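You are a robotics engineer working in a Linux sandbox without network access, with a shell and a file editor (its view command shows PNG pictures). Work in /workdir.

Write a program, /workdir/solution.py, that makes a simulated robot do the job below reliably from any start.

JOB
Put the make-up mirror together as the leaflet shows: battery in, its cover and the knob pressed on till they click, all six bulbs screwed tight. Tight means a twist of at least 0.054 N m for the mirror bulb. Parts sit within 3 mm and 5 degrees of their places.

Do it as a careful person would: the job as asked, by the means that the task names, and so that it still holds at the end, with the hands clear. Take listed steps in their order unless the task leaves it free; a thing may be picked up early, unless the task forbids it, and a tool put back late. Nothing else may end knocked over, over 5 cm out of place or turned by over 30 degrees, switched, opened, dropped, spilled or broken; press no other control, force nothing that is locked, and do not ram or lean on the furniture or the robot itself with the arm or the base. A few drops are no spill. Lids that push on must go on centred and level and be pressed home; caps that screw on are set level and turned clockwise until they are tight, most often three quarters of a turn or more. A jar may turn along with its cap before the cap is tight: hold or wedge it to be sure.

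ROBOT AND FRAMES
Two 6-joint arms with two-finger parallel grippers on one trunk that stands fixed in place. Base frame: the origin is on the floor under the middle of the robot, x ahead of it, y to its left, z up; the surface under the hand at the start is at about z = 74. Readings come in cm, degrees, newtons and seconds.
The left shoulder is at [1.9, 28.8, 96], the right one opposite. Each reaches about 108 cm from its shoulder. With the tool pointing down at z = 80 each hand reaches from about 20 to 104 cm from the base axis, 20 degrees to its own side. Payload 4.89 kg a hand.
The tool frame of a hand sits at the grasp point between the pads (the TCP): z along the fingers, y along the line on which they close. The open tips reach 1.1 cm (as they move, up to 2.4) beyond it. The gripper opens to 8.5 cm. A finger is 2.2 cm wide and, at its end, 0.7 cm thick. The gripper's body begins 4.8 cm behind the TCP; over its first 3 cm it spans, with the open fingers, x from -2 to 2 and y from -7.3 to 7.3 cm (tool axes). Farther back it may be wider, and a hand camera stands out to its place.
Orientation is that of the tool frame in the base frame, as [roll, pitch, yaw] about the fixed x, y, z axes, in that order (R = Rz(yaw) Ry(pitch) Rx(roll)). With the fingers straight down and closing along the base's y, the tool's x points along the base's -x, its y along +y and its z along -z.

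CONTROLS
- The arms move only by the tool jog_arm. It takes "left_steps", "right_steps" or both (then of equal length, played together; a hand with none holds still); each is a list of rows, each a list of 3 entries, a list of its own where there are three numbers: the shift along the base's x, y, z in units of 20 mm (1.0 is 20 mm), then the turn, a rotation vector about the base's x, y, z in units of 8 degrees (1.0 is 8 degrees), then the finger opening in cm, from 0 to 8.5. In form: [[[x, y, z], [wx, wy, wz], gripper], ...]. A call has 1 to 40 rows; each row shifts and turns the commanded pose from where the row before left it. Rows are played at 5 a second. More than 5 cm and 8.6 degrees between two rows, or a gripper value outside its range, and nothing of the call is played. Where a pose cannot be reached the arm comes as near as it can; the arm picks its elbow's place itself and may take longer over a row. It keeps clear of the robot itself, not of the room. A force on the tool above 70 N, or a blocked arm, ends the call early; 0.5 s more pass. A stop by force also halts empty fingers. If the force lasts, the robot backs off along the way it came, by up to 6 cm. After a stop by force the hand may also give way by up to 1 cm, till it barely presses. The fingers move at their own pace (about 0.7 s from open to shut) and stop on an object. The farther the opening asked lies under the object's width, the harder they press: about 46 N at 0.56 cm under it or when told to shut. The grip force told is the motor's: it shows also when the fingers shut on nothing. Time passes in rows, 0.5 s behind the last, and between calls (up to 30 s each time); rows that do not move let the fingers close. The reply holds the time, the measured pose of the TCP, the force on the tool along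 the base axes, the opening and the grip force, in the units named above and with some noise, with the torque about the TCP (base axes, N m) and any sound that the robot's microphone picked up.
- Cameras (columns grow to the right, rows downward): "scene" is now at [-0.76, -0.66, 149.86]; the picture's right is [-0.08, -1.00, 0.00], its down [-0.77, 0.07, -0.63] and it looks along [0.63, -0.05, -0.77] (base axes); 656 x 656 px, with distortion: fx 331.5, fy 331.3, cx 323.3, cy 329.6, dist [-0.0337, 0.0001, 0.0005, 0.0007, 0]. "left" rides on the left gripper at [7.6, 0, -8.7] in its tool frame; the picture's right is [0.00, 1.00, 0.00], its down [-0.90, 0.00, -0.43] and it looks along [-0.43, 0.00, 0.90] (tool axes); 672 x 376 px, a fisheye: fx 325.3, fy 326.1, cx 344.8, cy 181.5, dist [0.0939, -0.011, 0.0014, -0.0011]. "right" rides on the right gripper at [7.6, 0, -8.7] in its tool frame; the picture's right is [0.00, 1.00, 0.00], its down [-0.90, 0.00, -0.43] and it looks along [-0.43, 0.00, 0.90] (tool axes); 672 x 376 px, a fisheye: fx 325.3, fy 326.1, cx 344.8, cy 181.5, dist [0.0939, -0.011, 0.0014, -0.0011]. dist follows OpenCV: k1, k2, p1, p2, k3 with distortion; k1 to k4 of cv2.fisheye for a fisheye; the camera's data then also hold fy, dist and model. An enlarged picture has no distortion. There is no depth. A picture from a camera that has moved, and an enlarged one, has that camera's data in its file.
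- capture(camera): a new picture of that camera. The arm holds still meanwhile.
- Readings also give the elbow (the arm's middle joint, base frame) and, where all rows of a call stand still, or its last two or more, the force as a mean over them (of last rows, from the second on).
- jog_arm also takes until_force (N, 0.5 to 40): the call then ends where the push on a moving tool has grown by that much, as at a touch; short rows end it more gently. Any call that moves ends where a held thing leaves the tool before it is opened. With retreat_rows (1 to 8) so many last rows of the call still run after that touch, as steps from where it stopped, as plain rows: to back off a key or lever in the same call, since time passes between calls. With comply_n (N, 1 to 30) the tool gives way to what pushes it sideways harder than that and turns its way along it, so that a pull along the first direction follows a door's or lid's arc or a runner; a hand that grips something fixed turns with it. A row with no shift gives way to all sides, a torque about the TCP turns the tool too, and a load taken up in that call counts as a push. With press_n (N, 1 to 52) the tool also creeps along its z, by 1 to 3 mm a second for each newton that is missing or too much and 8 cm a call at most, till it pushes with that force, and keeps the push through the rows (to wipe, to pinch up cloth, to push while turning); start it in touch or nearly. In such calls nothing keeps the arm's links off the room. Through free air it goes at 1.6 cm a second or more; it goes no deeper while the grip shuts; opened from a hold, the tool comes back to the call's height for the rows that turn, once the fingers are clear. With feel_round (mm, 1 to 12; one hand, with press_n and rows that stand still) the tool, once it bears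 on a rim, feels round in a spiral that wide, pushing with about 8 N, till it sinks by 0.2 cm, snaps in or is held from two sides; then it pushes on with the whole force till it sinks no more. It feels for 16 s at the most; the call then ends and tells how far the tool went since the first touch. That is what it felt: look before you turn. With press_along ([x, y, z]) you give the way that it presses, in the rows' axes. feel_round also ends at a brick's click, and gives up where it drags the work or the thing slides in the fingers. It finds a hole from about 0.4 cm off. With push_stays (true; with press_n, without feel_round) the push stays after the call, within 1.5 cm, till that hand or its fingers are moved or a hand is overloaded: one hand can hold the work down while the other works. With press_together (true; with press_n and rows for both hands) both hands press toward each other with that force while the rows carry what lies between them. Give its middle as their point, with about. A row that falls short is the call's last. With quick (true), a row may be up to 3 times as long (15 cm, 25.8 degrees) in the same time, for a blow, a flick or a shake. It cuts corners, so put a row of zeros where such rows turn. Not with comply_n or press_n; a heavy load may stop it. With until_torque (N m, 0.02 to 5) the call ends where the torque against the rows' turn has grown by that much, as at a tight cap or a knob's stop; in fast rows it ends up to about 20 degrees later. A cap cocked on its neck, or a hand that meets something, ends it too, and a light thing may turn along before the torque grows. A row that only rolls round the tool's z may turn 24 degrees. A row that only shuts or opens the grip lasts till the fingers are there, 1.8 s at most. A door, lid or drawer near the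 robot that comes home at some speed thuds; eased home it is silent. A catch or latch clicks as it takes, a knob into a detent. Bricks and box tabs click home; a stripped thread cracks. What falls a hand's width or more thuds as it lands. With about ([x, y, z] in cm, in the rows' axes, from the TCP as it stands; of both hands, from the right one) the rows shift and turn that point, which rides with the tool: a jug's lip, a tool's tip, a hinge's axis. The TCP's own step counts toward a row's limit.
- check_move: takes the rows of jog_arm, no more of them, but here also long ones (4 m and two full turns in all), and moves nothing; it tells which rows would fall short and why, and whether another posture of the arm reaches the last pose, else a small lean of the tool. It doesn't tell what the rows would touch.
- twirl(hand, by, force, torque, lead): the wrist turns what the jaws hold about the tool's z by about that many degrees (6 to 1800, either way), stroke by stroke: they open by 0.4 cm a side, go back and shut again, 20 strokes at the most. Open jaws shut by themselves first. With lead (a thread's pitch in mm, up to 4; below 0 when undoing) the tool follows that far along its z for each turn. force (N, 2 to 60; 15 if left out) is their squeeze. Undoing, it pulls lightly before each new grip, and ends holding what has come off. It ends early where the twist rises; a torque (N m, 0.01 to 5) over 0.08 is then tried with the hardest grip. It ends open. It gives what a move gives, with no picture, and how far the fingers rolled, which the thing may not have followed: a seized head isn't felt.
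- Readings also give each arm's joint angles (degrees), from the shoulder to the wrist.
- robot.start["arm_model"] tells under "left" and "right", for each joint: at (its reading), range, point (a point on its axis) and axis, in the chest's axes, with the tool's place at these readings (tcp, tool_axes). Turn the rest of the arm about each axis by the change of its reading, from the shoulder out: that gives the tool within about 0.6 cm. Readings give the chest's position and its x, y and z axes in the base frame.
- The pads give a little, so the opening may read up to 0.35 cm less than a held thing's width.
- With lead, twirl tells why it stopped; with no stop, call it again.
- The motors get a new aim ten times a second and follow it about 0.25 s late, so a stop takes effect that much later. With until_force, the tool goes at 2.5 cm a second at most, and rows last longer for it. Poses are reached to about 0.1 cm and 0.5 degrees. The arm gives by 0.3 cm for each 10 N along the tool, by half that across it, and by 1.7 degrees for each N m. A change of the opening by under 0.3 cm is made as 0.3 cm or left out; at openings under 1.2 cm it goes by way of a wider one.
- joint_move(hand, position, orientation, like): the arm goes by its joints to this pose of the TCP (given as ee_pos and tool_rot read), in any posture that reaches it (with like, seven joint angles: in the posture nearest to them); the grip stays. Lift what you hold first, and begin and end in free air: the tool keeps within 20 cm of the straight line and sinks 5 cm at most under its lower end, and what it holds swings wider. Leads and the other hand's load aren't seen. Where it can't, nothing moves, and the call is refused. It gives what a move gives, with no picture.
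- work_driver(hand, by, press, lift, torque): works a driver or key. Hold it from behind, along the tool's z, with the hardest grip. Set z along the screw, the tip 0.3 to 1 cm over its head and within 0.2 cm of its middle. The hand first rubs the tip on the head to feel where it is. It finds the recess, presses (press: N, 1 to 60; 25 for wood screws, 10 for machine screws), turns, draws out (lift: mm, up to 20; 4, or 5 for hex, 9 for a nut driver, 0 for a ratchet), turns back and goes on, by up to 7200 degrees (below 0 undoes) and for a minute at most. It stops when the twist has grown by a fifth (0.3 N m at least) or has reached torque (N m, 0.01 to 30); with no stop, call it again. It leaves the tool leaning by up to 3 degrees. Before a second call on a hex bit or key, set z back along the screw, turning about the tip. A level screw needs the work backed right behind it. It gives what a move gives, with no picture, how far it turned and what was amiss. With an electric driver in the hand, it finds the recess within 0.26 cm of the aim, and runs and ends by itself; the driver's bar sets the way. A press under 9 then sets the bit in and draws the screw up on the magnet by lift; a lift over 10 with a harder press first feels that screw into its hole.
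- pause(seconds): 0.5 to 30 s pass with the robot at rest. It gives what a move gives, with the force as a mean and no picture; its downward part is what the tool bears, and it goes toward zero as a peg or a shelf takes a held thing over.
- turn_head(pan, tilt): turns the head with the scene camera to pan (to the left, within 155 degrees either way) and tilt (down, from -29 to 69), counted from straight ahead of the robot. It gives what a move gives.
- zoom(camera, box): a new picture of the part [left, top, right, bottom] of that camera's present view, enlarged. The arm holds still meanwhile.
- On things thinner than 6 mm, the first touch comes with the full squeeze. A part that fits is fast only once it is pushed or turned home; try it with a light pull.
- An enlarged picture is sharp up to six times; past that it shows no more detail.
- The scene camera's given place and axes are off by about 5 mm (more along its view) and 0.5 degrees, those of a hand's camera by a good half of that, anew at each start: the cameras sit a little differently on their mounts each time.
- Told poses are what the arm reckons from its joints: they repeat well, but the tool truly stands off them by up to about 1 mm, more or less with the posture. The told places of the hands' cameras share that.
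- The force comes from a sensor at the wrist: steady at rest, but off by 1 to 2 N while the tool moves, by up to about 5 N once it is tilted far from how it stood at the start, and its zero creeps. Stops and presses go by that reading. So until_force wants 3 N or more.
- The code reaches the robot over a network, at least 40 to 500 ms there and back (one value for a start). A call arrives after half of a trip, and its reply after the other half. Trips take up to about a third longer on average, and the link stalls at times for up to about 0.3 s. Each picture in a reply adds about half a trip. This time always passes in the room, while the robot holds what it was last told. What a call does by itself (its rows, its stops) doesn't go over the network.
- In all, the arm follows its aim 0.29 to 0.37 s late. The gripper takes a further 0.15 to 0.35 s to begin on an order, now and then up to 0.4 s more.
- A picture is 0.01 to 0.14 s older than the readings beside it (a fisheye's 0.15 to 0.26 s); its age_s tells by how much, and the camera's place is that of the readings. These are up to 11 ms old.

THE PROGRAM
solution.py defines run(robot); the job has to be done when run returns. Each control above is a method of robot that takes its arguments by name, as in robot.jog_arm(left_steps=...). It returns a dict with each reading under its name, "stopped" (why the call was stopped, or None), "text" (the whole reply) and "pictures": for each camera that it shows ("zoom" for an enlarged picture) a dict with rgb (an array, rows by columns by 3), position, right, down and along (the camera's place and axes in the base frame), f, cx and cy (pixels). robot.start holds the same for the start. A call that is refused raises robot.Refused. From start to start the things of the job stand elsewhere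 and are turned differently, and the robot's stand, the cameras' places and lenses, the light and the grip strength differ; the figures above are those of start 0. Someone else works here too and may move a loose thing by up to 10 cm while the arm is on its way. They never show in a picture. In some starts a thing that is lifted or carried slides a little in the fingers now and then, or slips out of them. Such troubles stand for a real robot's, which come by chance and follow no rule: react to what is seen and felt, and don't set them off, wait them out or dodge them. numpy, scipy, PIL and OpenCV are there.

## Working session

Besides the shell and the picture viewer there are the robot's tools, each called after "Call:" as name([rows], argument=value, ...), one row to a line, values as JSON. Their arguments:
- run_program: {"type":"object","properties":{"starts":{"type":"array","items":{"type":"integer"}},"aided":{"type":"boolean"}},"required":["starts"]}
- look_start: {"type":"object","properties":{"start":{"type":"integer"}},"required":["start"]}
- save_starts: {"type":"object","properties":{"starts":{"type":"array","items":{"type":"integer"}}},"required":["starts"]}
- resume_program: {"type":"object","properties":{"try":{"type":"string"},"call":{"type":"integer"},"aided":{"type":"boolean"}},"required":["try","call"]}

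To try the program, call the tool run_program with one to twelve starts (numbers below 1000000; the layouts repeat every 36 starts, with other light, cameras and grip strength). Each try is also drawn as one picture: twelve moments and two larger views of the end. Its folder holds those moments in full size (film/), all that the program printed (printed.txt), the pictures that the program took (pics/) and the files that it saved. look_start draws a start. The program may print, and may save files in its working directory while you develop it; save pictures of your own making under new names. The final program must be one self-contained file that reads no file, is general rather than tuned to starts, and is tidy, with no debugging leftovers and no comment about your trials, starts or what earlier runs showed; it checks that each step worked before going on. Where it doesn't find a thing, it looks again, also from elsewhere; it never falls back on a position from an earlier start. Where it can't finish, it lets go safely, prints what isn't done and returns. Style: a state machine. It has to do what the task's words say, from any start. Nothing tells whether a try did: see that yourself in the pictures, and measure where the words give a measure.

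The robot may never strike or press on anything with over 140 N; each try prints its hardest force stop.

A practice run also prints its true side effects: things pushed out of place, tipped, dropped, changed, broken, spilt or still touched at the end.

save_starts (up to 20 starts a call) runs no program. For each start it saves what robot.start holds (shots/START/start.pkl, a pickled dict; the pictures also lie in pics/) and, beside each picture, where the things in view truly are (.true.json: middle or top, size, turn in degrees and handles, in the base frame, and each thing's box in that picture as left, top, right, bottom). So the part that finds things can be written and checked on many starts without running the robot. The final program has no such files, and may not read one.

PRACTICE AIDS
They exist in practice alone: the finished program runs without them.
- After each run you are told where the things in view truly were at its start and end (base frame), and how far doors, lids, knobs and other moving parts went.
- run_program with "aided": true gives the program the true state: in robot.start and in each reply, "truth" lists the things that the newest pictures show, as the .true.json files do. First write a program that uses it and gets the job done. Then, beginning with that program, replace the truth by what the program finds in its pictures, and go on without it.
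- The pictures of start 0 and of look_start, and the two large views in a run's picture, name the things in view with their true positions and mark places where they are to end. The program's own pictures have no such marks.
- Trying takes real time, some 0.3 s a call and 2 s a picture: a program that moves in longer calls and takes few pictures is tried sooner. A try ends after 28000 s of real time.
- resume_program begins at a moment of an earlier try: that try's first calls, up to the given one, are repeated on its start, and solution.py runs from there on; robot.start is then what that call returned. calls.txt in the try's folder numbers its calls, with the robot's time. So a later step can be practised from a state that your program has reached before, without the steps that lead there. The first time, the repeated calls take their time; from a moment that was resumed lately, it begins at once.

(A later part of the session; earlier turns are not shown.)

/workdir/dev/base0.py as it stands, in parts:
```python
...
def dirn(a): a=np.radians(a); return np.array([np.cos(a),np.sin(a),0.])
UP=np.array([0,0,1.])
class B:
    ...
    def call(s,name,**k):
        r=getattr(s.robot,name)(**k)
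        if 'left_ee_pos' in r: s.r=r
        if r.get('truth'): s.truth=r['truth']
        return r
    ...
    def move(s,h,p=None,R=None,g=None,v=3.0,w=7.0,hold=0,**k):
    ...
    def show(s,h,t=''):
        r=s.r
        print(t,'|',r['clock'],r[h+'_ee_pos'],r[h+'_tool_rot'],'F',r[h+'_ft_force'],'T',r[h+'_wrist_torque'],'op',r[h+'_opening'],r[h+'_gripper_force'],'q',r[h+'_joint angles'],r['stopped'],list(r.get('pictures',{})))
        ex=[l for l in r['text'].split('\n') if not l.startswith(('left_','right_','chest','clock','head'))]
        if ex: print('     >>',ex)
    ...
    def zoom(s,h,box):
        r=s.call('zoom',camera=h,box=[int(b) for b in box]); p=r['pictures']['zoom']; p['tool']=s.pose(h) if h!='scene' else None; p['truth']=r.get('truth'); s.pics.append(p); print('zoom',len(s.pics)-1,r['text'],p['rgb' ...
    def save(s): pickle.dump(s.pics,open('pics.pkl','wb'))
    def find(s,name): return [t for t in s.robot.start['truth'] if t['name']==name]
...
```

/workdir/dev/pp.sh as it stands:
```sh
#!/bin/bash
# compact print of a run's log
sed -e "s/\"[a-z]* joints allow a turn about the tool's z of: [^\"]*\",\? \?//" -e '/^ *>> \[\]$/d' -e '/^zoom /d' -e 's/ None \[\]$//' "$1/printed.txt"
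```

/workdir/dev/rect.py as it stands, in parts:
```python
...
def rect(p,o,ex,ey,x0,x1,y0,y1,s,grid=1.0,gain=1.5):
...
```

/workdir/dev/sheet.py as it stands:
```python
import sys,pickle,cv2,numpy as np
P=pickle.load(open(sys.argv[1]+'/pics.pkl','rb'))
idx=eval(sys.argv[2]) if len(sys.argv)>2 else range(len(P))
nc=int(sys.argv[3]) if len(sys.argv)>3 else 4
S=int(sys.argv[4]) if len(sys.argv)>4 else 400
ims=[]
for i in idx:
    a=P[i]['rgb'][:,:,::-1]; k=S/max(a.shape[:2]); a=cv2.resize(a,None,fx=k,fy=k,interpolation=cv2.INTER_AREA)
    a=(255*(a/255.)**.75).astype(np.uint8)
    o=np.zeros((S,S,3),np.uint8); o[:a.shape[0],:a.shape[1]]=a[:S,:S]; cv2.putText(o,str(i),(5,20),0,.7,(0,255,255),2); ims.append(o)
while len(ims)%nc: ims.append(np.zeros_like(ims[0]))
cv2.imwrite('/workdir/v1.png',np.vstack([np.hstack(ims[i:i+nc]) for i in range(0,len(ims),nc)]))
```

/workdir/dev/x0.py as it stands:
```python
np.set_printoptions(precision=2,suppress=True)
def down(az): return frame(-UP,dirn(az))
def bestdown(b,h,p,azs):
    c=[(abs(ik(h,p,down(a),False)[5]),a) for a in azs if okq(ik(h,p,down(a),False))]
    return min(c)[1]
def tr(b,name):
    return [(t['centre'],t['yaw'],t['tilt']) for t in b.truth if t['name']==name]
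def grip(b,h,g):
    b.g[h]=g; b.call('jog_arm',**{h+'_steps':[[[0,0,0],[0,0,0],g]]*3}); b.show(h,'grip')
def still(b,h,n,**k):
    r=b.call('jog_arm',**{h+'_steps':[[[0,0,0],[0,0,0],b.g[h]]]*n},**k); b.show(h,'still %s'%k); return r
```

Call:
run_program(starts=[2], aided=true)

```text
start 2: the program ran to its end; ended at 111 s after 72 calls; force stops 0; side effects: none; picture: runs/006_start2/film.png
truly, at the start (base frame, cm): mirror battery middle [31.9, 1.5, 75.8], turned -114.0 degrees; mirror frame middle [45.0, 37.5, 78.7], turned -90.0 degrees; battery cover middle [40.5, -13.5, 76.0], turned -105.0 degrees; dimmer knob middle [32.7, 10.8, 75.6], turned -179.0 degrees; mirror bulb middle [33.1, -10.0, 76.5], turned -108.0 degrees; mirror bulb middle [36.9, -21.5, 76.5], turned 30.0 degrees; mirror bulb middle [52.9, -12.0, 76.5], turned -7.0 degrees; mirror bulb middle [60.7, 4.2, 76.5], turned -62.0 degrees; mirror bulb middle [58.8, -12.0, 76.5], turned 113.0 degrees; mirror bulb middle [60.0, -20.5, 76.5], turned -106.0 degrees; mirror foot middle [49.5, 13.0, 77.4], turned -90.0 degrees; mirror leaflet middle [75.8, 13.5, 87.3], turned -91.0 degrees; mirror parts board middle [45.5, 14.0, 76.0], turned -90.0 degrees
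truly, at the end (base frame, cm): mirror battery middle [32.0, 1.5, 75.8], turned -114.0 degrees; mirror frame middle [45.0, 37.5, 78.7], turned -90.0 degrees; battery cover middle [40.6, -13.5, 76.0], turned -105.0 degrees; dimmer knob middle [32.7, 10.8, 75.6], turned -179.0 degrees; mirror bulb middle [33.2, -10.0, 76.5], turned -108.0 degrees; mirror bulb middle [37.0, -21.5, 76.5], turned 30.0 degrees; mirror bulb middle [53.0, -12.0, 76.5], turned -7.0 degrees; mirror bulb middle [60.9, 4.0, 76.5], turned -48.0 degrees; mirror bulb middle [58.8, -12.0, 76.5], turned 113.0 degrees; mirror bulb middle [60.1, -20.5, 76.5], turned -106.0 degrees; mirror parts board middle [45.5, 14.0, 76.0], turned -90.0 degrees; mirror foot middle [51.5, 13.2, 77.4], turned -89.0 degrees; mirror leaflet middle [75.8, 13.5, 87.3], turned -91.0 degrees
8, 89.6, -67.7] None []
     >> ["left joints allow a turn about the tool's z of: [100.0, -240.0]"]
move err [-0.24  0.    0.01] | 94.7 [41.51, 13.0, 77.61] [-179.6, -0.1, 90.2] F [-6.8, 2.1, 1.6] T [0.03, -0.04, -0.01] op 0.0 36.0 q [22.2, 20.1, 0.0, 130.2, 149.9, 90.0, -67.5] None []
     >> ["left joints allow a turn about the tool's z of: [100.0, -240.0]"]
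move err [-0.06 -0.05  0.01] | 97.2 [41.94, 12.95, 77.61] [-179.7, -0.3, 89.6] F [-10.0, 0.9, 2.2] T [-0.04, 0.0, -0.05] op 0.0 35.9 q [22.2, 20.4, 0.0, 129.6, 149.7, 90.1, -68.2] None []
     >> ["left joints allow a turn about the tool's z of: [100.0, -240.0]"]
move err [-0.03 -0.05  0.03] | 99.5 [42.22, 12.95, 77.63] [179.7, 0.5, 90.1] F [-12.0, -2.1, 1.8] T [-0.01, 0.05, -0.1] op 0.0 35.7 q [21.8, 20.5, 0.0, 129.9, 150.9, 89.7, -68.2] None []
     >> ["left joints allow a turn about the tool's z of: [100.0, -240.0]"]
move err [-0.25 -0.05  0.03] | 101.6 [42.25, 12.95, 77.63] [179.9, 0.1, 89.8] F [-17.9, -2.7, 5.7] T [-0.02, 0.04, -0.09] op 0.0 35.6 q [21.9, 20.6, 0.0, 129.6, 150.3, 90.0, -68.3] None []
     >> ["left joints allow a turn about the tool's z of: [100.0, -240.0]"]
move err [0.06 0.06 0.03] | 104.3 [42.81, 13.06, 77.63] [-179.7, -0.3, 90.0] F [-16.2, -2.6, 5.1] T [0.01, 0.04, -0.13] op 0.0 36.0 q [21.6, 21.0, 0.0, 128.5, 149.1, 90.2, -68.4] None []
     >> ["left joints allow a turn about the tool's z of: [100.0, -240.0]"]
move err [-0.16  0.07  0.01] | 106.4 [42.84, 13.07, 77.61] [-179.9, 0.0, 89.8] F [-21.5, 0.1, 9.5] T [-0.05, 0.07, -0.14] op 0.0 36.4 q [21.5, 21.0, 0.0, 128.8, 149.6, 90.0, -68.7] None []
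     >> ["left joints allow a turn about the tool's z of: [100.0, -240.0]"]
move err [0.26 0.06 0.01] | 108.9 [43.51, 13.06, 77.61] [179.8, 0.0, 90.1] F [-12.8, -0.7, 7.3] T [-0.07, -0.02, -0.1] op 0.0 35.5 q [21.2, 21.5, 0.0, 128.1, 149.8, 90.0, -68.7] None []
     >> ["left joints allow a turn about the tool's z of: [100.0, -240.0]"]
[([51.5, 13.2, 77.4], -89.0, 0)]
move err [ 0.39 -0.03 -0.15] | 110.0 [41.39, 12.97, 77.45] [179.4, -0.1, 90.3] F [0.1, -0.4, 0.3] T [0.05, 0.02, 0.01] op 0.0 36.0 q [22.5, 20.2, 0.0, 131.0, 151.7, 90.3, -67.2] None []
     >> ["left joints allow a turn about the tool's z of: [100.0, -240.0]"]
move err [-0.02 -0.03  0.04] | 111.3 [40.98, 12.97, 85.64] [180.0, 0.0, 90.3] F [0.4, -0.2, -0.4] T [0.03, 0.05, 0.0] op 0.0 36.3 q [22.5, 8.4, 0.0, 127.6, 136.1, 90.0, -67.1] None []
     >> ["left joints allow a turn about the tool's z of: [100.0, -240.0]"]
```

```bash
cd /workdir; dev/pp.sh runs/006_start2 | cut -c1-200
```

```text
move err [ 0.05 -0.03 -0.04] | 3.3 [46.55, 16.97, 85.96] [-180.0, 0.3, -90.1] F [0.0, -0.4, 0.2] T [0.06, -0.01, 0.01] op 8.52 0.1 q [15.5, 10.7, 0.0, 124.0, 134.7, 90.3, 105.4]
[0. 0. 0.] 1 0 err [ 0.05 -0.05 -0.01] [ 0.3 -0.  -0.2] [ 0.17  0.11 -0.12 -0.11  0.3  -0.03]
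[0. 0. 0.] 1 5 err [ 0.05 -0.05 -0.01] [ 0.3 -0.  -0.2] [ 0.17  0.11 -0.12 -0.11  0.3  -0.03]
[0.03 0.   0.  ] 1 0 err [ 0.08 -0.01  0.01] [ 0.3 -0.  -0.2] [ 0.18  0.18 -0.18 -0.1   0.3  -0.02]
[0.03 0.   0.  ] 1 0 err [ 0.05 -0.01  0.01] [ 0.3 -0.  -0.2] [ 0.19  0.15 -0.14 -0.09  0.3  -0.01]
[0.03 0.   0.  ] 1 0 err [ 0.02 -0.01  0.01] [ 0.3 -0.  -0.2] [ 0.2   0.12 -0.1  -0.08  0.3  -0.  ]
[0.03 0.   0.  ] 1 0 err [-0.01 -0.01  0.01] [ 0.3 -0.  -0.2] [ 0.21  0.09 -0.06 -0.07  0.3   0.01]
[0.03 0.   0.  ] 1 0 err [ 0.07 -0.01  0.01] [ 0.3 -0.  -0.2] [ 0.12  0.16 -0.12 -0.06  0.3  -0.08]
[-0.03  0.    0.  ] 1 0 err [ 0.1  -0.01  0.01] [ 0.3 -0.  -0.2] [ 0.11  0.19 -0.16 -0.07  0.3  -0.09]
[-0.03  0.    0.  ] 1 0 err [ 0.04 -0.02  0.  ] [ 0.3 -0.  -0.2] [ 0.2   0.12 -0.1  -0.08  0.3  -0.  ]
[-0.03  0.    0.  ] 1 0 err [ 0.07 -0.02  0.  ] [ 0.3 -0.  -0.2] [ 0.19  0.15 -0.14 -0.09  0.3  -0.01]
[-0.03  0.    0.  ] 1 0 err [ 0.1  -0.02  0.  ] [ 0.3 -0.  -0.2] [ 0.18  0.18 -0.18 -0.1   0.3  -0.02]
[-0.03  0.    0.  ] 1 0 err [ 0.01 -0.04 -0.01] [ 0.3 -0.  -0.2] [ 0.17  0.11 -0.12 -0.01  0.3  -0.03]
[0.   0.05 0.  ] 1 2 err [ 0.01 -0.09 -0.01] [ 0.3 -0.  -0.2] [ 0.23  0.14 -0.16 -0.02  0.3   0.03]
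[0.   0.05 0.  ] 1 2 err [ 0.1  -0.03 -0.02] [ 0.3 -0.  -0.2] [ 0.19  0.18 -0.2  -0.02  0.3  -0.01]
[0.   0.05 0.  ] 1 2 err [ 0.1  -0.08 -0.02] [ 0.3 -0.  -0.2] [ 0.25  0.21 -0.24 -0.03  0.3   0.05]
[0.   0.05 0.  ] 1 2 err [ 0.09 -0.02 -0.01] [ 0.3 -0.  -0.2] [ 0.11  0.14 -0.18 -0.04  0.3   0.01]
[ 0.   -0.05  0.  ] 1 2 err [ 0.11 -0.09 -0.03] [ 0.3 -0.  -0.2] [ 0.25  0.21 -0.24 -0.03  0.3   0.05]
[ 0.   -0.05  0.  ] 1 2 err [ 0.11 -0.03 -0.02] [ 0.3 -0.  -0.2] [ 0.19  0.18 -0.2  -0.02  0.3  -0.01]
[ 0.   -0.05  0.  ] 1 2 err [ 0.02 -0.12  0.  ] [ 0.3 -0.  -0.2] [ 0.23  0.14 -0.16 -0.02  0.3   0.03]
[ 0.   -0.05  0.  ] 1 2 err [ 0.02 -0.07 -0.01] [ 0.3 -0.  -0.2] [ 0.17  0.11 -0.12 -0.01  0.3  -0.03]
[0. 0. 2.] 2 0 err [ 0.04 -0.05 -0.03] [ 0.2 -0.1 -0.2] [ 0.17  0.12 -0.06  0.05  0.3  -0.03]
[ 0.  0. -2.] 2 0 err [ 0.03 -0.06 -0.07] [ 0.3 -0.  -0.2] [ 0.17  0.21 -0.12 -0.01  0.3  -0.03]
[0. 0. 2.] 2 0 err [ 0.01 -0.05  0.03] [ 0.2 -0.1 -0.2] [ 0.17  0.02 -0.16 -0.05  0.3  -0.03]
[ 0.  0. -2.] 2 0 err [ 0.   -0.06 -0.06] [ 0.3 -0.  -0.2] [ 0.17  0.11 -0.12 -0.01  0.3  -0.03]
[0. 0. 2.] 2 0 err [ 0.03 -0.06  0.01] [ 0.2 -0.1 -0.2] [ 0.17  0.12 -0.16 -0.05  0.3  -0.03]
[ 0.  0. -2.] 2 0 err [ 0.02 -0.05 -0.04] [ 0.3 -0.  -0.2] [ 0.17  0.21 -0.12 -0.11  0.3  -0.03]
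[0. 0. 2.] 10 0 err [ 0.04 -0.05 -0.08] [ 0.2 -0.  -0.2] [ 0.17  0.22 -0.16  0.05  0.3  -0.03]
[ 0.  0. -2.] 10 0 err [ 0.05 -0.05 -0.05] [ 0.3 -0.  -0.2] [ 0.17  0.21 -0.12 -0.01  0.3  -0.03]
[0. 0. 2.] 10 0 err [ 0.04 -0.06 -0.04] [ 0.2 -0.1 -0.2] [ 0.17  0.22 -0.16  0.05  0.3  -0.03]
[ 0.  0. -2.] 10 0 err [ 0.06 -0.07 -0.07] [ 0.3 -0.  -0.2] [ 0.17  0.21 -0.12 -0.01  0.3  -0.03]
[ 0.   0.  -0.2] 1 0 err [ 0.07 -0.05 -0.06] [ 0.3 -0.  -0.2] [ 0.17  0.18 -0.14  0.05  0.3  -0.03]
[ 0.   0.  -0.2] 1 0 err [ 0.05 -0.05 -0.07] [ 0.3 -0.  -0.2] [ 0.17  0.15 -0.15 -0.    0.3  -0.03]
[ 0.   0.  -0.2] 1 0 err [ 0.09 -0.05 -0.06] [ 0.2 -0.  -0.2] [ 0.17  0.22 -0.17  0.05  0.3  -0.03]
[ 0.   0.  -0.2] 1 0 err [ 0.08 -0.05 -0.05] [ 0.2 -0.  -0.2] [ 0.17  0.18 -0.18  0.    0.3  -0.03]
[ 0.   0.  -0.2] 1 0 err [ 0.06 -0.05 -0.07] [ 0.3 -0.  -0.2] [ 0.17  0.14 -0.19 -0.04  0.3  -0.03]
[ 0.   0.  -0.2] 1 0 err [ 0.05 -0.05 -0.04] [ 0.3 -0.  -0.2] [ 0.17  0.21 -0.2   0.01  0.3  -0.03]
[2. 0. 0.] 2 0 err [ 0.03 -0.08 -0.03] [ 0.3 -0.  -0.2] [ 0.2   0.22 -0.21 -0.19  0.2   0.  ]
[-2.  0.  0.] 2 0 err [ 0.01 -0.05 -0.04] [ 0.2 -0.1 -0.2] [ 0.17  0.11 -0.1   0.11  0.3   0.07]
[2. 0. 0.] 2 0 err [ 0.09 -0.05 -0.05] [ 0.3 -0.  -0.2] [ 0.1   0.22 -0.21 -0.09  0.2  -0.1 ]
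[-2.  0.  0.] 2 0 err [ 0.08 -0.07 -0.02] [ 0.3 -0.1 -0.2] [ 0.17  0.11 -0.2   0.01  0.3  -0.03]
[0. 2. 0.] 2 0 err [ 0.   -0.05 -0.05] [ 0.2 -0.  -0.2] [ 0.13  0.11 -0.08  0.03  0.2  -0.07]
[ 0. -2.  0.] 2 0 err [ 0.04 -0.07 -0.05] [ 0.3 -0.  -0.2] [ 0.27  0.21 -0.2   0.01  0.3   0.07]
[0. 2. 0.] 2 0 err [ 0.02 -0.07 -0.08] [ 0.2 -0.  -0.2] [ 0.13  0.11 -0.08  0.13  0.2   0.03]
[ 0. -2.  0.] 2 0 err [ 0.06 -0.07 -0.09] [ 0.3 -0.  -0.2] [ 0.27  0.21 -0.2   0.01  0.3   0.07]
[-18.01   1.51 155.13 156.63  90.   -18.01] [-18.01   1.51 155.13 156.63  90.   161.99]
move err [ 0.   -0.01 -0.02] | 60.9 [35.5, 37.49, 86.28] [-179.9, -0.1, -180.0] F [0.3, -0.4, 0.1] T [0.06, 0.03, 0.0] op 6.05 0.1 q [-18.1, -17.3, 0.0, 149.0, 131.6, 89.9, -18.1]
move err [ 0.02 -0.04  0.03] | 62.8 [35.52, 37.46, 78.33] [180.0, -0.1, -179.9] F [-0.3, -0.2, 0.2] T [0.02, -0.05, 0.01] op 6.05 0.1 q [-17.9, 1.4, 0.0, 155.0, 156.3, 90.1, -17.7]
still {} | 64.3 [35.5, 37.46, 78.35] [180.0, -0.1, -179.9] F [-0.4, -0.5, 0.3] T [0.07, -0.06, 0.01] op 6.05 0.1 q [-17.9, 1.4, 0.0, 155.0, 156.3, 90.1, -17.7]
grip | 66.2 [35.48, 37.45, 78.35] [180.0, -0.3, -179.9] F [0.4, -0.1, 0.6] T [0.11, 0.28, 0.01] op 3.96 48.2 q [-17.8, 1.3, 0.0, 155.0, 156.1, 90.1, -17.7]
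still {} | 67.7 [35.48, 37.45, 78.33] [180.0, -0.5, -179.9] F [-0.4, 0.1, 0.2] T [-0.24, 0.27, -0.02] op 3.96 48.0 q [-17.8, 1.4, 0.0, 154.8, 155.8, 90.2, -17.7]
move err [-0.02  0.05  0.03] | 70.0 [35.48, 37.55, 82.33] [179.9, 0.2, -179.9] F [-0.3, -0.4, -4.3] T [0.05, 0.43, 0.0] op 3.96 48.1 q [-18.0, -9.3, 0.0, 152.6, 143.5, 90.1, -17.9]
still {} | 71.9 [35.48, 37.55, 82.33] [179.9, 0.2, -179.9] F [-0.3, -0.1, -4.0] T [0.01, 0.42, -0.01] op 3.96 48.4 q [-18.0, -9.3, 0.0, 152.6, 143.6, 90.1, -17.9]
[([45.0, 37.6, 82.8], -90.0, 1)]
still {} | 77.8 [35.48, 37.55, 82.33] [179.9, 0.2, -179.9] F [-0.1, -0.4, -4.1] T [0.04, 0.46, 0.0] op 3.96 47.5 q [-18.0, -9.3, 0.0, 152.6, 143.6, 90.1, -17.9]
[([45.0, 37.6, 82.8], -90.0, 1)]
move err [ 0.    0.   -0.02] | 80.2 [35.5, 37.5, 78.48] [179.9, 0.2, -179.9] F [0.2, 0.0, -3.5] T [-0.01, 0.5, 0.0] op 3.96 47.6 q [-17.9, 0.9, 0.0, 155.2, 156.3, 90.1, -17.8]
grip | 81.9 [35.49, 37.5, 78.48] [179.9, 0.2, -179.9] F [-0.4, -0.5, -0.2] T [0.07, -0.05, -0.01] op 6.0 0.0 q [-17.9, 0.9, 0.0, 155.2, 156.3, 90.1, -17.8]
move err [-0.08 -0.03  0.06] | 83.2 [35.42, 37.47, 86.36] [179.9, 0.0, -179.9] F [0.0, -0.3, -0.4] T [0.05, 0.0, -0.02] op 6.0 0.1 q [-17.9, -17.4, 0.0, 149.0, 131.6, 90.1, -17.8]
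move err [ 0.1   0.01 -0.03] | 86.5 [41.1, 13.01, 85.57] [-179.9, -0.2, 89.7] F [0.0, -0.1, 0.4] T [0.01, 0.01, 0.0] op 0.0 36.2 q [22.5, 8.7, 0.0, 127.4, 135.8, 90.1, -67.8]
move err [-0.01  0.04 -0.02] | 88.4 [40.99, 13.04, 77.58] [-179.9, -0.1, 89.8] F [0.2, -0.4, 0.7] T [0.05, 0.02, 0.01] op 0.0 35.6 q [22.5, 19.7, 0.0, 131.1, 150.7, 90.0, -67.7]
still {} | 89.9 [40.99, 13.04, 77.61] [-179.9, -0.1, 89.8] F [0.1, -0.2, 0.4] T [0.03, 0.02, 0.01] op 0.0 35.9 q [22.5, 19.7, 0.0, 131.1, 150.7, 90.0, -67.7]
move err [-0.03  0.    0.  ] | 92.6 [41.47, 13.0, 77.6] [180.0, 0.4, 90.3] F [-0.8, -0.2, -0.1] T [0.01, -0.1, 0.01] op 0.0 36.2 q [22.0, 19.9, 0.0, 130.7, 150.8, 89.6, -67.7]
move err [-0.24  0.    0.01] | 94.7 [41.51, 13.0, 77.61] [-179.6, -0.1, 90.2] F [-6.8, 2.1, 1.6] T [0.03, -0.04, -0.01] op 0.0 36.0 q [22.2, 20.1, 0.0, 130.2, 149.9, 90.0, -67.5]
move err [-0.06 -0.05  0.01] | 97.2 [41.94, 12.95, 77.61] [-179.7, -0.3, 89.6] F [-10.0, 0.9, 2.2] T [-0.04, 0.0, -0.05] op 0.0 35.9 q [22.2, 20.4, 0.0, 129.6, 149.7, 90.1, -68.2]
move err [-0.03 -0.05  0.03] | 99.5 [42.22, 12.95, 77.63] [179.7, 0.5, 90.1] F [-12.0, -2.1, 1.8] T [-0.01, 0.05, -0.1] op 0.0 35.7 q [21.8, 20.5, 0.0, 129.9, 150.9, 89.7, -68.2]
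move err [-0.25 -0.05  0.03] | 101.6 [42.25, 12.95, 77.63] [179.9, 0.1, 89.8] F [-17.9, -2.7, 5.7] T [-0.02, 0.04, -0.09] op 0.0 35.6 q [21.9, 20.6, 0.0, 129.6, 150.3, 90.0, -68.3]
move err [0.06 0.06 0.03] | 104.3 [42.81, 13.06, 77.63] [-179.7, -0.3, 90.0] F [-16.2, -2.6, 5.1] T [0.01, 0.04, -0.13] op 0.0 36.0 q [21.6, 21.0, 0.0, 128.5, 149.1, 90.2, -68.4]
move err [-0.16  0.07  0.01] | 106.4 [42.84, 13.07, 77.61] [-179.9, 0.0, 89.8] F [-21.5, 0.1, 9.5] T [-0.05, 0.07, -0.14] op 0.0 36.4 q [21.5, 21.0, 0.0, 128.8, 149.6, 90.0, -68.7]
move err [0.26 0.06 0.01] | 108.9 [43.51, 13.06, 77.61] [179.8, 0.0, 90.1] F [-12.8, -0.7, 7.3] T [-0.07, -0.02, -0.1] op 0.0 35.5 q [21.2, 21.5, 0.0, 128.1, 149.8, 90.0, -68.7]
[([51.5, 13.2, 77.4], -89.0, 0)]
move err [ 0.39 -0.03 -0.15] | 110.0 [41.39, 12.97, 77.45] [179.4, -0.1, 90.3] F [0.1, -0.4, 0.3] T [0.05, 0.02, 0.01] op 0.0 36.0 q [22.5, 20.2, 0.0, 131.0, 151.7, 90.3, -67.2]
move err [-0.02 -0.03  0.04] | 111.3 [40.98, 12.97, 85.64] [180.0, 0.0, 90.3] F [0.4, -0.2, -0.4] T [0.03, 0.05, 0.0] op 0.0 36.3 q [22.5, 8.4, 0.0, 127.6, 136.1, 90.0, -67.1]
```

```bash
cd /workdir; cat > t2.py <<'EOF'
import sys; sys.path.insert(0,'dev')
from rect import *
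P=pickle.load(open('runs/003_start0/pics.pkl','rb'))
a=np.radians(74); ex=np.array([np.cos(a),np.sin(a),0]); ey=np.array([-np.sin(a),np.cos(a),0])
o=np.array([65.7,-3.1,76.5])
a=rect(P[9],o,ex,ey,-5,3,-3.5,3.5,100,grid=.5)
ex=np.array([-1,-1,0])/2**.5; ey=np.array([1,-1,0])/2**.5
o=np.array([79.56,2.47,0])
b=rect(P[10],o+[0,0,76.0],ex,ey,8,38,-12,12,35)
c=np.zeros((840,800,3),np.uint8); c[:700]=a
cv2.imwrite('v1.png',np.hstack([c,b]))
EOF
python3 t2.py
cat > dev/e3.py <<'EOF'
def run(robot):
    b=B(robot); h='left'
    ft=b.find('mirror foot')[0]; fy=ft['yaw']; F=lambda x,y,z: np.array([*ft['centre'][:2],0])+x*dirn(fy)+y*dirn(fy+90)+z*UP
    t=[t for t in b.find('mirror bulb') if t['tilt']<5][0]; print(t)
    b.move('right',[55,-45,105])
    R=down(150); p=np.array([*t['centre'][:2],79.6])
    b.move(h,p+8*UP,R,g=6); b.zoom(h,[245,100,445,300]);b.move(h,p,R,v=1.5); b.zoom(h,[245,150,445,350]); grip(b,h,3.1); still(b,h,3)
    b.move(h,p+8*UP,R); b.zoom(h,[245,150,445,350]); print(tr(b,'mirror bulb'))
    s=F(-24.5+7.75,-1-7.8,80.2)
    b.move(h,s+8*UP,R); b.move(h,s+5.5*UP,R,hold=2); b.zoom(h,[245,150,445,350]); print(tr(b,'mirror bulb'))
    b.move(h,s+3*UP,R,v=.15,until_force=3); still(b,h,3); b.zoom(h,[245,150,445,350]); print(tr(b,'mirror bulb'))
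    for k in range(4):
        b.call('jog_arm',left_steps=[[[0,0,-.0075],[0,0,-2.5],3.1]]*2+[[[0,0,0],[0,0,0],3.1]]*3); b.show(h,'turn')
    b.zoom(h,[245,150,445,350]); print(tr(b,'mirror bulb'))
    for k in range(6):
        r=b.call('twirl',hand=h,by=180,force=15,torque=0.07,lead=2.5); b.show(h,'twirl'); b.zoom(h,[245,150,445,350]); print(tr(b,'mirror bulb'))
    b.save()
EOF
cat dev/base0.py dev/kin0.py dev/x0.py dev/e3.py > solution.py
```

```text
(no output)
```

View /workdir/v1.png

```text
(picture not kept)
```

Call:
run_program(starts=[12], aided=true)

```text
start 12: the program ran to its end; ended at 152 s after 32 calls; force stops 0; side effects: none; picture: runs/007_start12/film.png
truly, at the start (base frame, cm): mirror battery middle [60.7, 2.2, 75.8], turned 91.0 degrees; mirror frame middle [97.2, 26.5, 78.7], turned -135.0 degrees; battery cover middle [56.6, -6.2, 76.0], turned 168.0 degrees; dimmer knob middle [50.6, 2.7, 75.4], turned -179.0 degrees; mirror bulb middle [69.2, 8.6, 76.5], turned -85.0 degrees; mirror bulb middle [43.7, -19.1, 75.7], turned 20.0 degrees; mirror bulb middle [62.9, -11.6, 76.5], turned -84.0 degrees; mirror bulb middle [87.4, -10.4, 75.7], turned -8.0 degrees; mirror bulb middle [71.4, -14.9, 77.8], turned -135.0 degrees; mirror bulb middle [59.0, -29.0, 75.5], turned 103.0 degrees; mirror parts board middle [81.0, 9.5, 76.0], turned -135.0 degrees; mirror foot middle [83.1, 6.0, 77.4], turned -135.0 degrees
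truly, at the end (base frame, cm): mirror battery middle [60.7, 2.2, 75.8], turned 91.0 degrees; mirror frame middle [97.3, 26.4, 78.7], turned -135.0 degrees; battery cover middle [56.6, -6.2, 76.0], turned 168.0 degrees; dimmer knob middle [50.6, 2.7, 75.4], turned -180.0 degrees; mirror bulb middle [69.9, 8.6, 76.5], turned -2.0 degrees; mirror bulb middle [43.7, -19.1, 75.7], turned 20.0 degrees; mirror bulb middle [63.0, -11.6, 76.5], turned 0.0 degrees; mirror bulb middle [87.4, -10.4, 75.7], turned -8.0 degrees; mirror bulb middle [88.8, 24.1, 81.8], turned -98.0 degrees; mirror bulb middle [59.0, -29.0, 75.5], turned 103.0 degrees; mirror parts board middle [81.0, 9.5, 76.0], turned -135.0 degrees; mirror foot middle [83.1, 6.0, 77.4], turned -135.0 degrees; mirror leaflet middle [102.2, -11.7, 87.3], turned -135.0 degrees
olled: 180.0', 'strokes: 3']
zoom 7 3.06 times; it has an f, cx and cy of its own (672, 672, 3) 995.5 335.1 103.0
[([69.9, 8.6, 76.5], -2.0, 90), ([43.7, -19.1, 75.7], 20.0, 90), ([63.0, -11.6, 76.5], 0.0, 90), ([87.4, -10.4, 75.7], -8.0, 90), ([88.8, 24.1, 82.3], 78.0, 0), ([59.0, -29.0, 75.5], 103.0, 69)]
twirl | 94.2 [88.87, 24.11, 84.11] [-179.6, 0.8, -178.3] F [0.4, -0.3, 0.0] T [0.06, 0.06, -0.01] op 4.89 0.1 q [3.0, 57.1, 0.0, 49.0, 107.0, 89.6, 4.7] None []
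     >> ['fingers rolled: 180.0', 'strokes: 3']
zoom 8 3.06 times; it has an f, cx and cy of its own (672, 672, 3) 995.5 335.1 103.0
[([69.9, 8.6, 76.5], -2.0, 90), ([43.7, -19.1, 75.7], 20.0, 90), ([63.0, -11.6, 76.5], 0.0, 90), ([87.4, -10.4, 75.7], -8.0, 90), ([88.9, 24.1, 82.1], -101.0, 0), ([59.0, -29.0, 75.5], 103.0, 69)]
twirl | 113.0 [88.85, 24.22, 84.01] [-179.1, 1.3, -178.5] F [-0.4, -0.2, 0.3] T [0.04, -0.06, -0.01] op 4.89 0.2 q [2.8, 56.7, 0.0, 50.1, 108.2, 89.2, 4.3] None []
     >> ['fingers rolled: 180.0', 'strokes: 3']
zoom 9 3.06 times; it has an f, cx and cy of its own (672, 672, 3) 995.5 335.1 103.0
[([69.9, 8.6, 76.5], -2.0, 90), ([43.7, -19.1, 75.7], 20.0, 90), ([63.0, -11.6, 76.5], 0.0, 90), ([87.4, -10.4, 75.7], -8.0, 90), ([88.9, 24.2, 82.0], 79.0, 0), ([59.0, -29.0, 75.5], 103.0, 69)]
twirl | 139.2 [88.88, 24.21, 83.96] [-178.4, 1.6, -172.3] F [-0.4, -0.4, -0.3] T [0.07, -0.06, -0.01] op 4.92 0.1 q [2.7, 56.4, 0.0, 51.0, 109.3, 88.8, 10.4] the twist at the wrist rose to the torque asked for []
     >> ['fingers rolled: 160.0', 'strokes: 4', 'stopped: the twist at the wrist rose to the torque asked for']
zoom 10 3.06 times; it has an f, cx and cy of its own (672, 672, 3) 995.5 335.1 103.0
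[([69.9, 8.6, 76.5], -2.0, 90), ([43.7, -19.1, 75.7], 20.0, 90), ([63.0, -11.6, 76.5], 0.0, 90), ([87.4, -10.4, 75.7], -8.0, 90), ([88.8, 24.2, 81.8], -96.0, 0), ([59.0, -29.0, 75.5], 103.0, 69)]
twirl | 152.0 [88.89, 24.2, 83.99] [-178.4, 1.8, -173.8] F [0.1, -0.4, -0.1] T [0.07, 0.02, -0.02] op 4.92 0.1 q [2.6, 56.3, 0.0, 51.1, 109.4, 88.7, 8.9] the twist at the wrist rose to the torque asked for []
     >> ['fingers rolled: 1.0', 'strokes: 2', 'stopped: the twist at the wrist rose to the torque asked for']
zoom 11 3.06 times; it has an f, cx and cy of its own (672, 672, 3) 995.5 335.1 103.0
[([69.9, 8.6, 76.5], -2.0, 90), ([43.7, -19.1, 75.7], 20.0, 90), ([63.0, -11.6, 76.5], 0.0, 90), ([87.4, -10.4, 75.7], -8.0, 90), ([88.8, 24.1, 81.8], -98.0, 0), ([59.0, -29.0, 75.5], 103.0, 69)]
```

```bash
cd /workdir; dev/pp.sh runs/007_start12 | cut -c1-330; python3 dev/sheet.py runs/007_start12
```

```text
{'name': 'mirror bulb', 'centre': [71.4, -14.9, 77.8], 'size': [3.4, 3.4, 5.5], 'yaw': -135.0, 'tilt': 0, 'foot_top_z': [75.0, 80.5]}
move err [-0.03  0.09 -0.02] | 2.5 [54.97, -44.91, 104.98] [179.9, 0.1, -180.0] F [0.4, 0.2, 0.1] T [0.0, 0.06, 0.0] op 8.52 0.0 q [-19.3, -1.3, 0.0, 105.0, 103.9, 89.9, -19.3]
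move err [-0.11 -0.02 -0.05] | 5.8 [71.29, -14.92, 87.55] [179.9, 0.1, 150.3] F [-0.4, -0.1, 0.1] T [0.02, -0.05, 0.01] op 6.03 0.0 q [32.2, 59.9, 0.0, 38.4, 98.3, 90.1, 2.5]
move err [ 0.08  0.01 -0.04] | 7.8 [71.48, -14.89, 79.56] [-180.0, 0.1, 149.8] F [-0.2, -0.3, 0.1] T [0.05, -0.02, 0.0] op 6.03 0.1 q [32.1, 63.7, 0.0, 42.8, 106.5, 90.0, 1.9]
grip | 9.9 [71.5, -14.89, 79.61] [-179.8, -0.2, 149.8] F [-0.2, -0.5, 0.1] T [0.08, -0.01, -0.01] op 3.36 18.9 q [32.0, 63.8, 0.0, 42.3, 106.0, 89.8, 1.9]
still {} | 11.2 [71.5, -14.89, 79.61] [-179.8, -0.2, 149.8] F [-0.1, -0.3, -0.2] T [0.06, -0.01, 0.0] op 3.36 17.7 q [32.0, 63.8, 0.0, 42.3, 106.0, 89.8, 1.9]
move err [ 0.01 -0.01 -0.08] | 12.7 [71.41, -14.91, 87.52] [180.0, 0.1, 149.8] F [0.0, -0.8, 0.0] T [0.12, 0.0, -0.02] op 3.36 18.0 q [32.1, 60.0, 0.0, 38.1, 98.2, 90.0, 2.0]
[([69.9, 8.6, 76.5], -2.0, 90), ([43.7, -19.1, 75.7], 20.0, 90), ([63.0, -11.6, 76.5], 1.0, 90), ([87.4, -10.4, 75.7], -8.0, 90), ([71.3, -14.9, 85.7], -135.0, 1), ([59.0, -29.0, 75.5], 103.0, 69)]
move err [-0.12 -0.04  0.11] | 16.5 [88.6, 24.03, 88.31] [179.9, 0.2, 149.8] F [-0.4, -1.0, 0.3] T [0.15, -0.06, -0.02] op 3.36 17.4 q [3.1, 55.3, 0.0, 46.0, 101.6, 90.0, -27.1]
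move err [ 0.01  0.08 -0.03] | 17.8 [88.73, 24.15, 85.67] [-179.8, -0.2, 150.3] F [0.0, -0.3, 0.3] T [0.07, 0.0, 0.0] op 3.36 17.8 q [3.1, 56.9, 0.0, 46.8, 103.4, 89.9, -26.6]
[([69.9, 8.6, 76.5], -2.0, 90), ([43.7, -19.1, 75.7], 20.0, 90), ([63.0, -11.6, 76.5], 1.0, 90), ([87.4, -10.4, 75.7], -8.0, 90), ([88.6, 24.2, 83.9], -135.0, 0), ([59.0, -29.0, 75.5], 103.0, 69)]
move err [0.08 0.06 1.19] | 20.6 [88.8, 24.13, 84.39] [-179.8, -0.3, 150.3] F [0.7, 0.0, -2.3] T [0.02, -0.01, 0.0] op 3.33 18.4 q [3.1, 57.6, 0.0, 47.3, 104.6, 90.0, -26.6] stopped in row 10 (left hand): the force on the tool changed by as much as was asked; the commanded pose now lies on the row's line, as far along as the too
     >> ["stopped in row 10 (left hand): the force on the tool changed by as much as was asked; the commanded pose now lies on the row's line, as far along as the tool got"]
still {} | 21.8 [88.78, 24.13, 84.54] [-179.8, -0.2, 150.3] F [-0.1, -0.1, 0.2] T [0.01, -0.02, -0.01] op 3.33 17.9 q [3.1, 57.5, 0.0, 47.4, 104.5, 89.9, -26.6]
[([69.9, 8.6, 76.5], -2.0, 90), ([43.7, -19.1, 75.7], 20.0, 90), ([63.0, -11.6, 76.5], 1.0, 90), ([87.4, -10.4, 75.7], -8.0, 90), ([88.7, 24.2, 82.7], -133.0, 0), ([59.0, -29.0, 75.5], 103.0, 69)]
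turn | 23.6 [88.75, 24.12, 84.51] [179.9, -0.1, 110.2] F [-0.1, -0.7, 0.2] T [0.09, 0.0, -0.01] op 3.33 17.9 q [3.1, 57.2, 0.0, 48.0, 105.3, 90.1, -66.7]
turn | 25.3 [88.69, 24.11, 84.51] [-180.0, 0.0, 70.2] F [-0.8, -0.7, -0.1] T [0.07, 0.04, 0.0] op 3.33 17.6 q [3.1, 57.2, 0.0, 48.0, 105.2, 90.0, -106.7]
turn | 27.0 [88.73, 24.13, 84.5] [-179.9, 0.0, 30.4] F [-0.7, 0.1, -0.1] T [0.05, 0.0, -0.02] op 3.33 17.6 q [3.1, 57.3, 0.0, 47.8, 105.1, 90.1, -146.4]
turn | 28.1 [88.73, 24.06, 84.5] [-179.8, 0.0, 1.6] F [-0.1, 0.2, 0.0] T [0.01, 0.01, -0.01] op 3.33 18.0 q [3.2, 57.3, 0.0, 47.8, 105.1, 90.2, -175.2]
     >> ['left hand out of reach, approached as far as the arm can: row 2 (row 2: joint 6 at its end (1 is at the shoulder); short by 0.1 cm and 11.0 degrees)', ]
[([69.9, 8.6, 76.5], -2.0, 90), ([43.7, -19.1, 75.7], 20.0, 90), ([63.0, -11.6, 76.5], 0.0, 90), ([87.4, -10.4, 75.7], -8.0, 90), ([88.8, 24.1, 82.7], 78.0, 0), ([59.0, -29.0, 75.5], 103.0, 69)]
twirl | 56.1 [88.82, 24.03, 84.37] [179.9, 0.2, -178.3] F [-0.6, -0.5, 0.3] T [0.08, -0.07, -0.02] op 4.89 0.1 q [3.2, 57.4, 0.0, 47.9, 105.4, 90.1, 4.9]
     >> ['fingers rolled: 180.0', 'strokes: 3']
[([69.9, 8.6, 76.5], -2.0, 90), ([43.7, -19.1, 75.7], 20.0, 90), ([63.0, -11.6, 76.5], 0.0, 90), ([87.4, -10.4, 75.7], -8.0, 90), ([88.8, 24.0, 82.4], -102.0, 0), ([59.0, -29.0, 75.5], 103.0, 69)]
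twirl | 75.0 [88.83, 24.07, 84.23] [-179.9, 0.4, -178.6] F [0.0, -0.1, -0.2] T [0.02, 0.01, -0.01] op 4.89 0.2 q [3.1, 57.3, 0.0, 48.4, 106.1, 89.9, 4.5]
     >> ['fingers rolled: 180.0', 'strokes: 3']
[([69.9, 8.6, 76.5], -2.0, 90), ([43.7, -19.1, 75.7], 20.0, 90), ([63.0, -11.6, 76.5], 0.0, 90), ([87.4, -10.4, 75.7], -8.0, 90), ([88.8, 24.1, 82.3], 78.0, 0), ([59.0, -29.0, 75.5], 103.0, 69)]
twirl | 94.2 [88.87, 24.11, 84.11] [-179.6, 0.8, -178.3] F [0.4, -0.3, 0.0] T [0.06, 0.06, -0.01] op 4.89 0.1 q [3.0, 57.1, 0.0, 49.0, 107.0, 89.6, 4.7]
     >> ['fingers rolled: 180.0', 'strokes: 3']
[([69.9, 8.6, 76.5], -2.0, 90), ([43.7, -19.1, 75.7], 20.0, 90), ([63.0, -11.6, 76.5], 0.0, 90), ([87.4, -10.4, 75.7], -8.0, 90), ([88.9, 24.1, 82.1], -101.0, 0), ([59.0, -29.0, 75.5], 103.0, 69)]
twirl | 113.0 [88.85, 24.22, 84.01] [-179.1, 1.3, -178.5] F [-0.4, -0.2, 0.3] T [0.04, -0.06, -0.01] op 4.89 0.2 q [2.8, 56.7, 0.0, 50.1, 108.2, 89.2, 4.3]
     >> ['fingers rolled: 180.0', 'strokes: 3']
[([69.9, 8.6, 76.5], -2.0, 90), ([43.7, -19.1, 75.7], 20.0, 90), ([63.0, -11.6, 76.5], 0.0, 90), ([87.4, -10.4, 75.7], -8.0, 90), ([88.9, 24.2, 82.0], 79.0, 0), ([59.0, -29.0, 75.5], 103.0, 69)]
twirl | 139.2 [88.88, 24.21, 83.96] [-178.4, 1.6, -172.3] F [-0.4, -0.4, -0.3] T [0.07, -0.06, -0.01] op 4.92 0.1 q [2.7, 56.4, 0.0, 51.0, 109.3, 88.8, 10.4] the twist at the wrist rose to the torque asked for []
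     >> ['fingers rolled: 160.0', 'strokes: 4', 'stopped: the twist at the wrist rose to the torque asked for']
[([69.9, 8.6, 76.5], -2.0, 90), ([43.7, -19.1, 75.7], 20.0, 90), ([63.0, -11.6, 76.5], 0.0, 90), ([87.4, -10.4, 75.7], -8.0, 90), ([88.8, 24.2, 81.8], -96.0, 0), ([59.0, -29.0, 75.5], 103.0, 69)]
twirl | 152.0 [88.89, 24.2, 83.99] [-178.4, 1.8, -173.8] F [0.1, -0.4, -0.1] T [0.07, 0.02, -0.02] op 4.92 0.1 q [2.6, 56.3, 0.0, 51.1, 109.4, 88.7, 8.9] the twist at the wrist rose to the torque asked for []
     >> ['fingers rolled: 1.0', 'strokes: 2', 'stopped: the twist at the wrist rose to the torque asked for']
[([69.9, 8.6, 76.5], -2.0, 90), ([43.7, -19.1, 75.7], 20.0, 90), ([63.0, -11.6, 76.5], 0.0, 90), ([87.4, -10.4, 75.7], -8.0, 90), ([88.8, 24.1, 81.8], -98.0, 0), ([59.0, -29.0, 75.5], 103.0, 69)]
```

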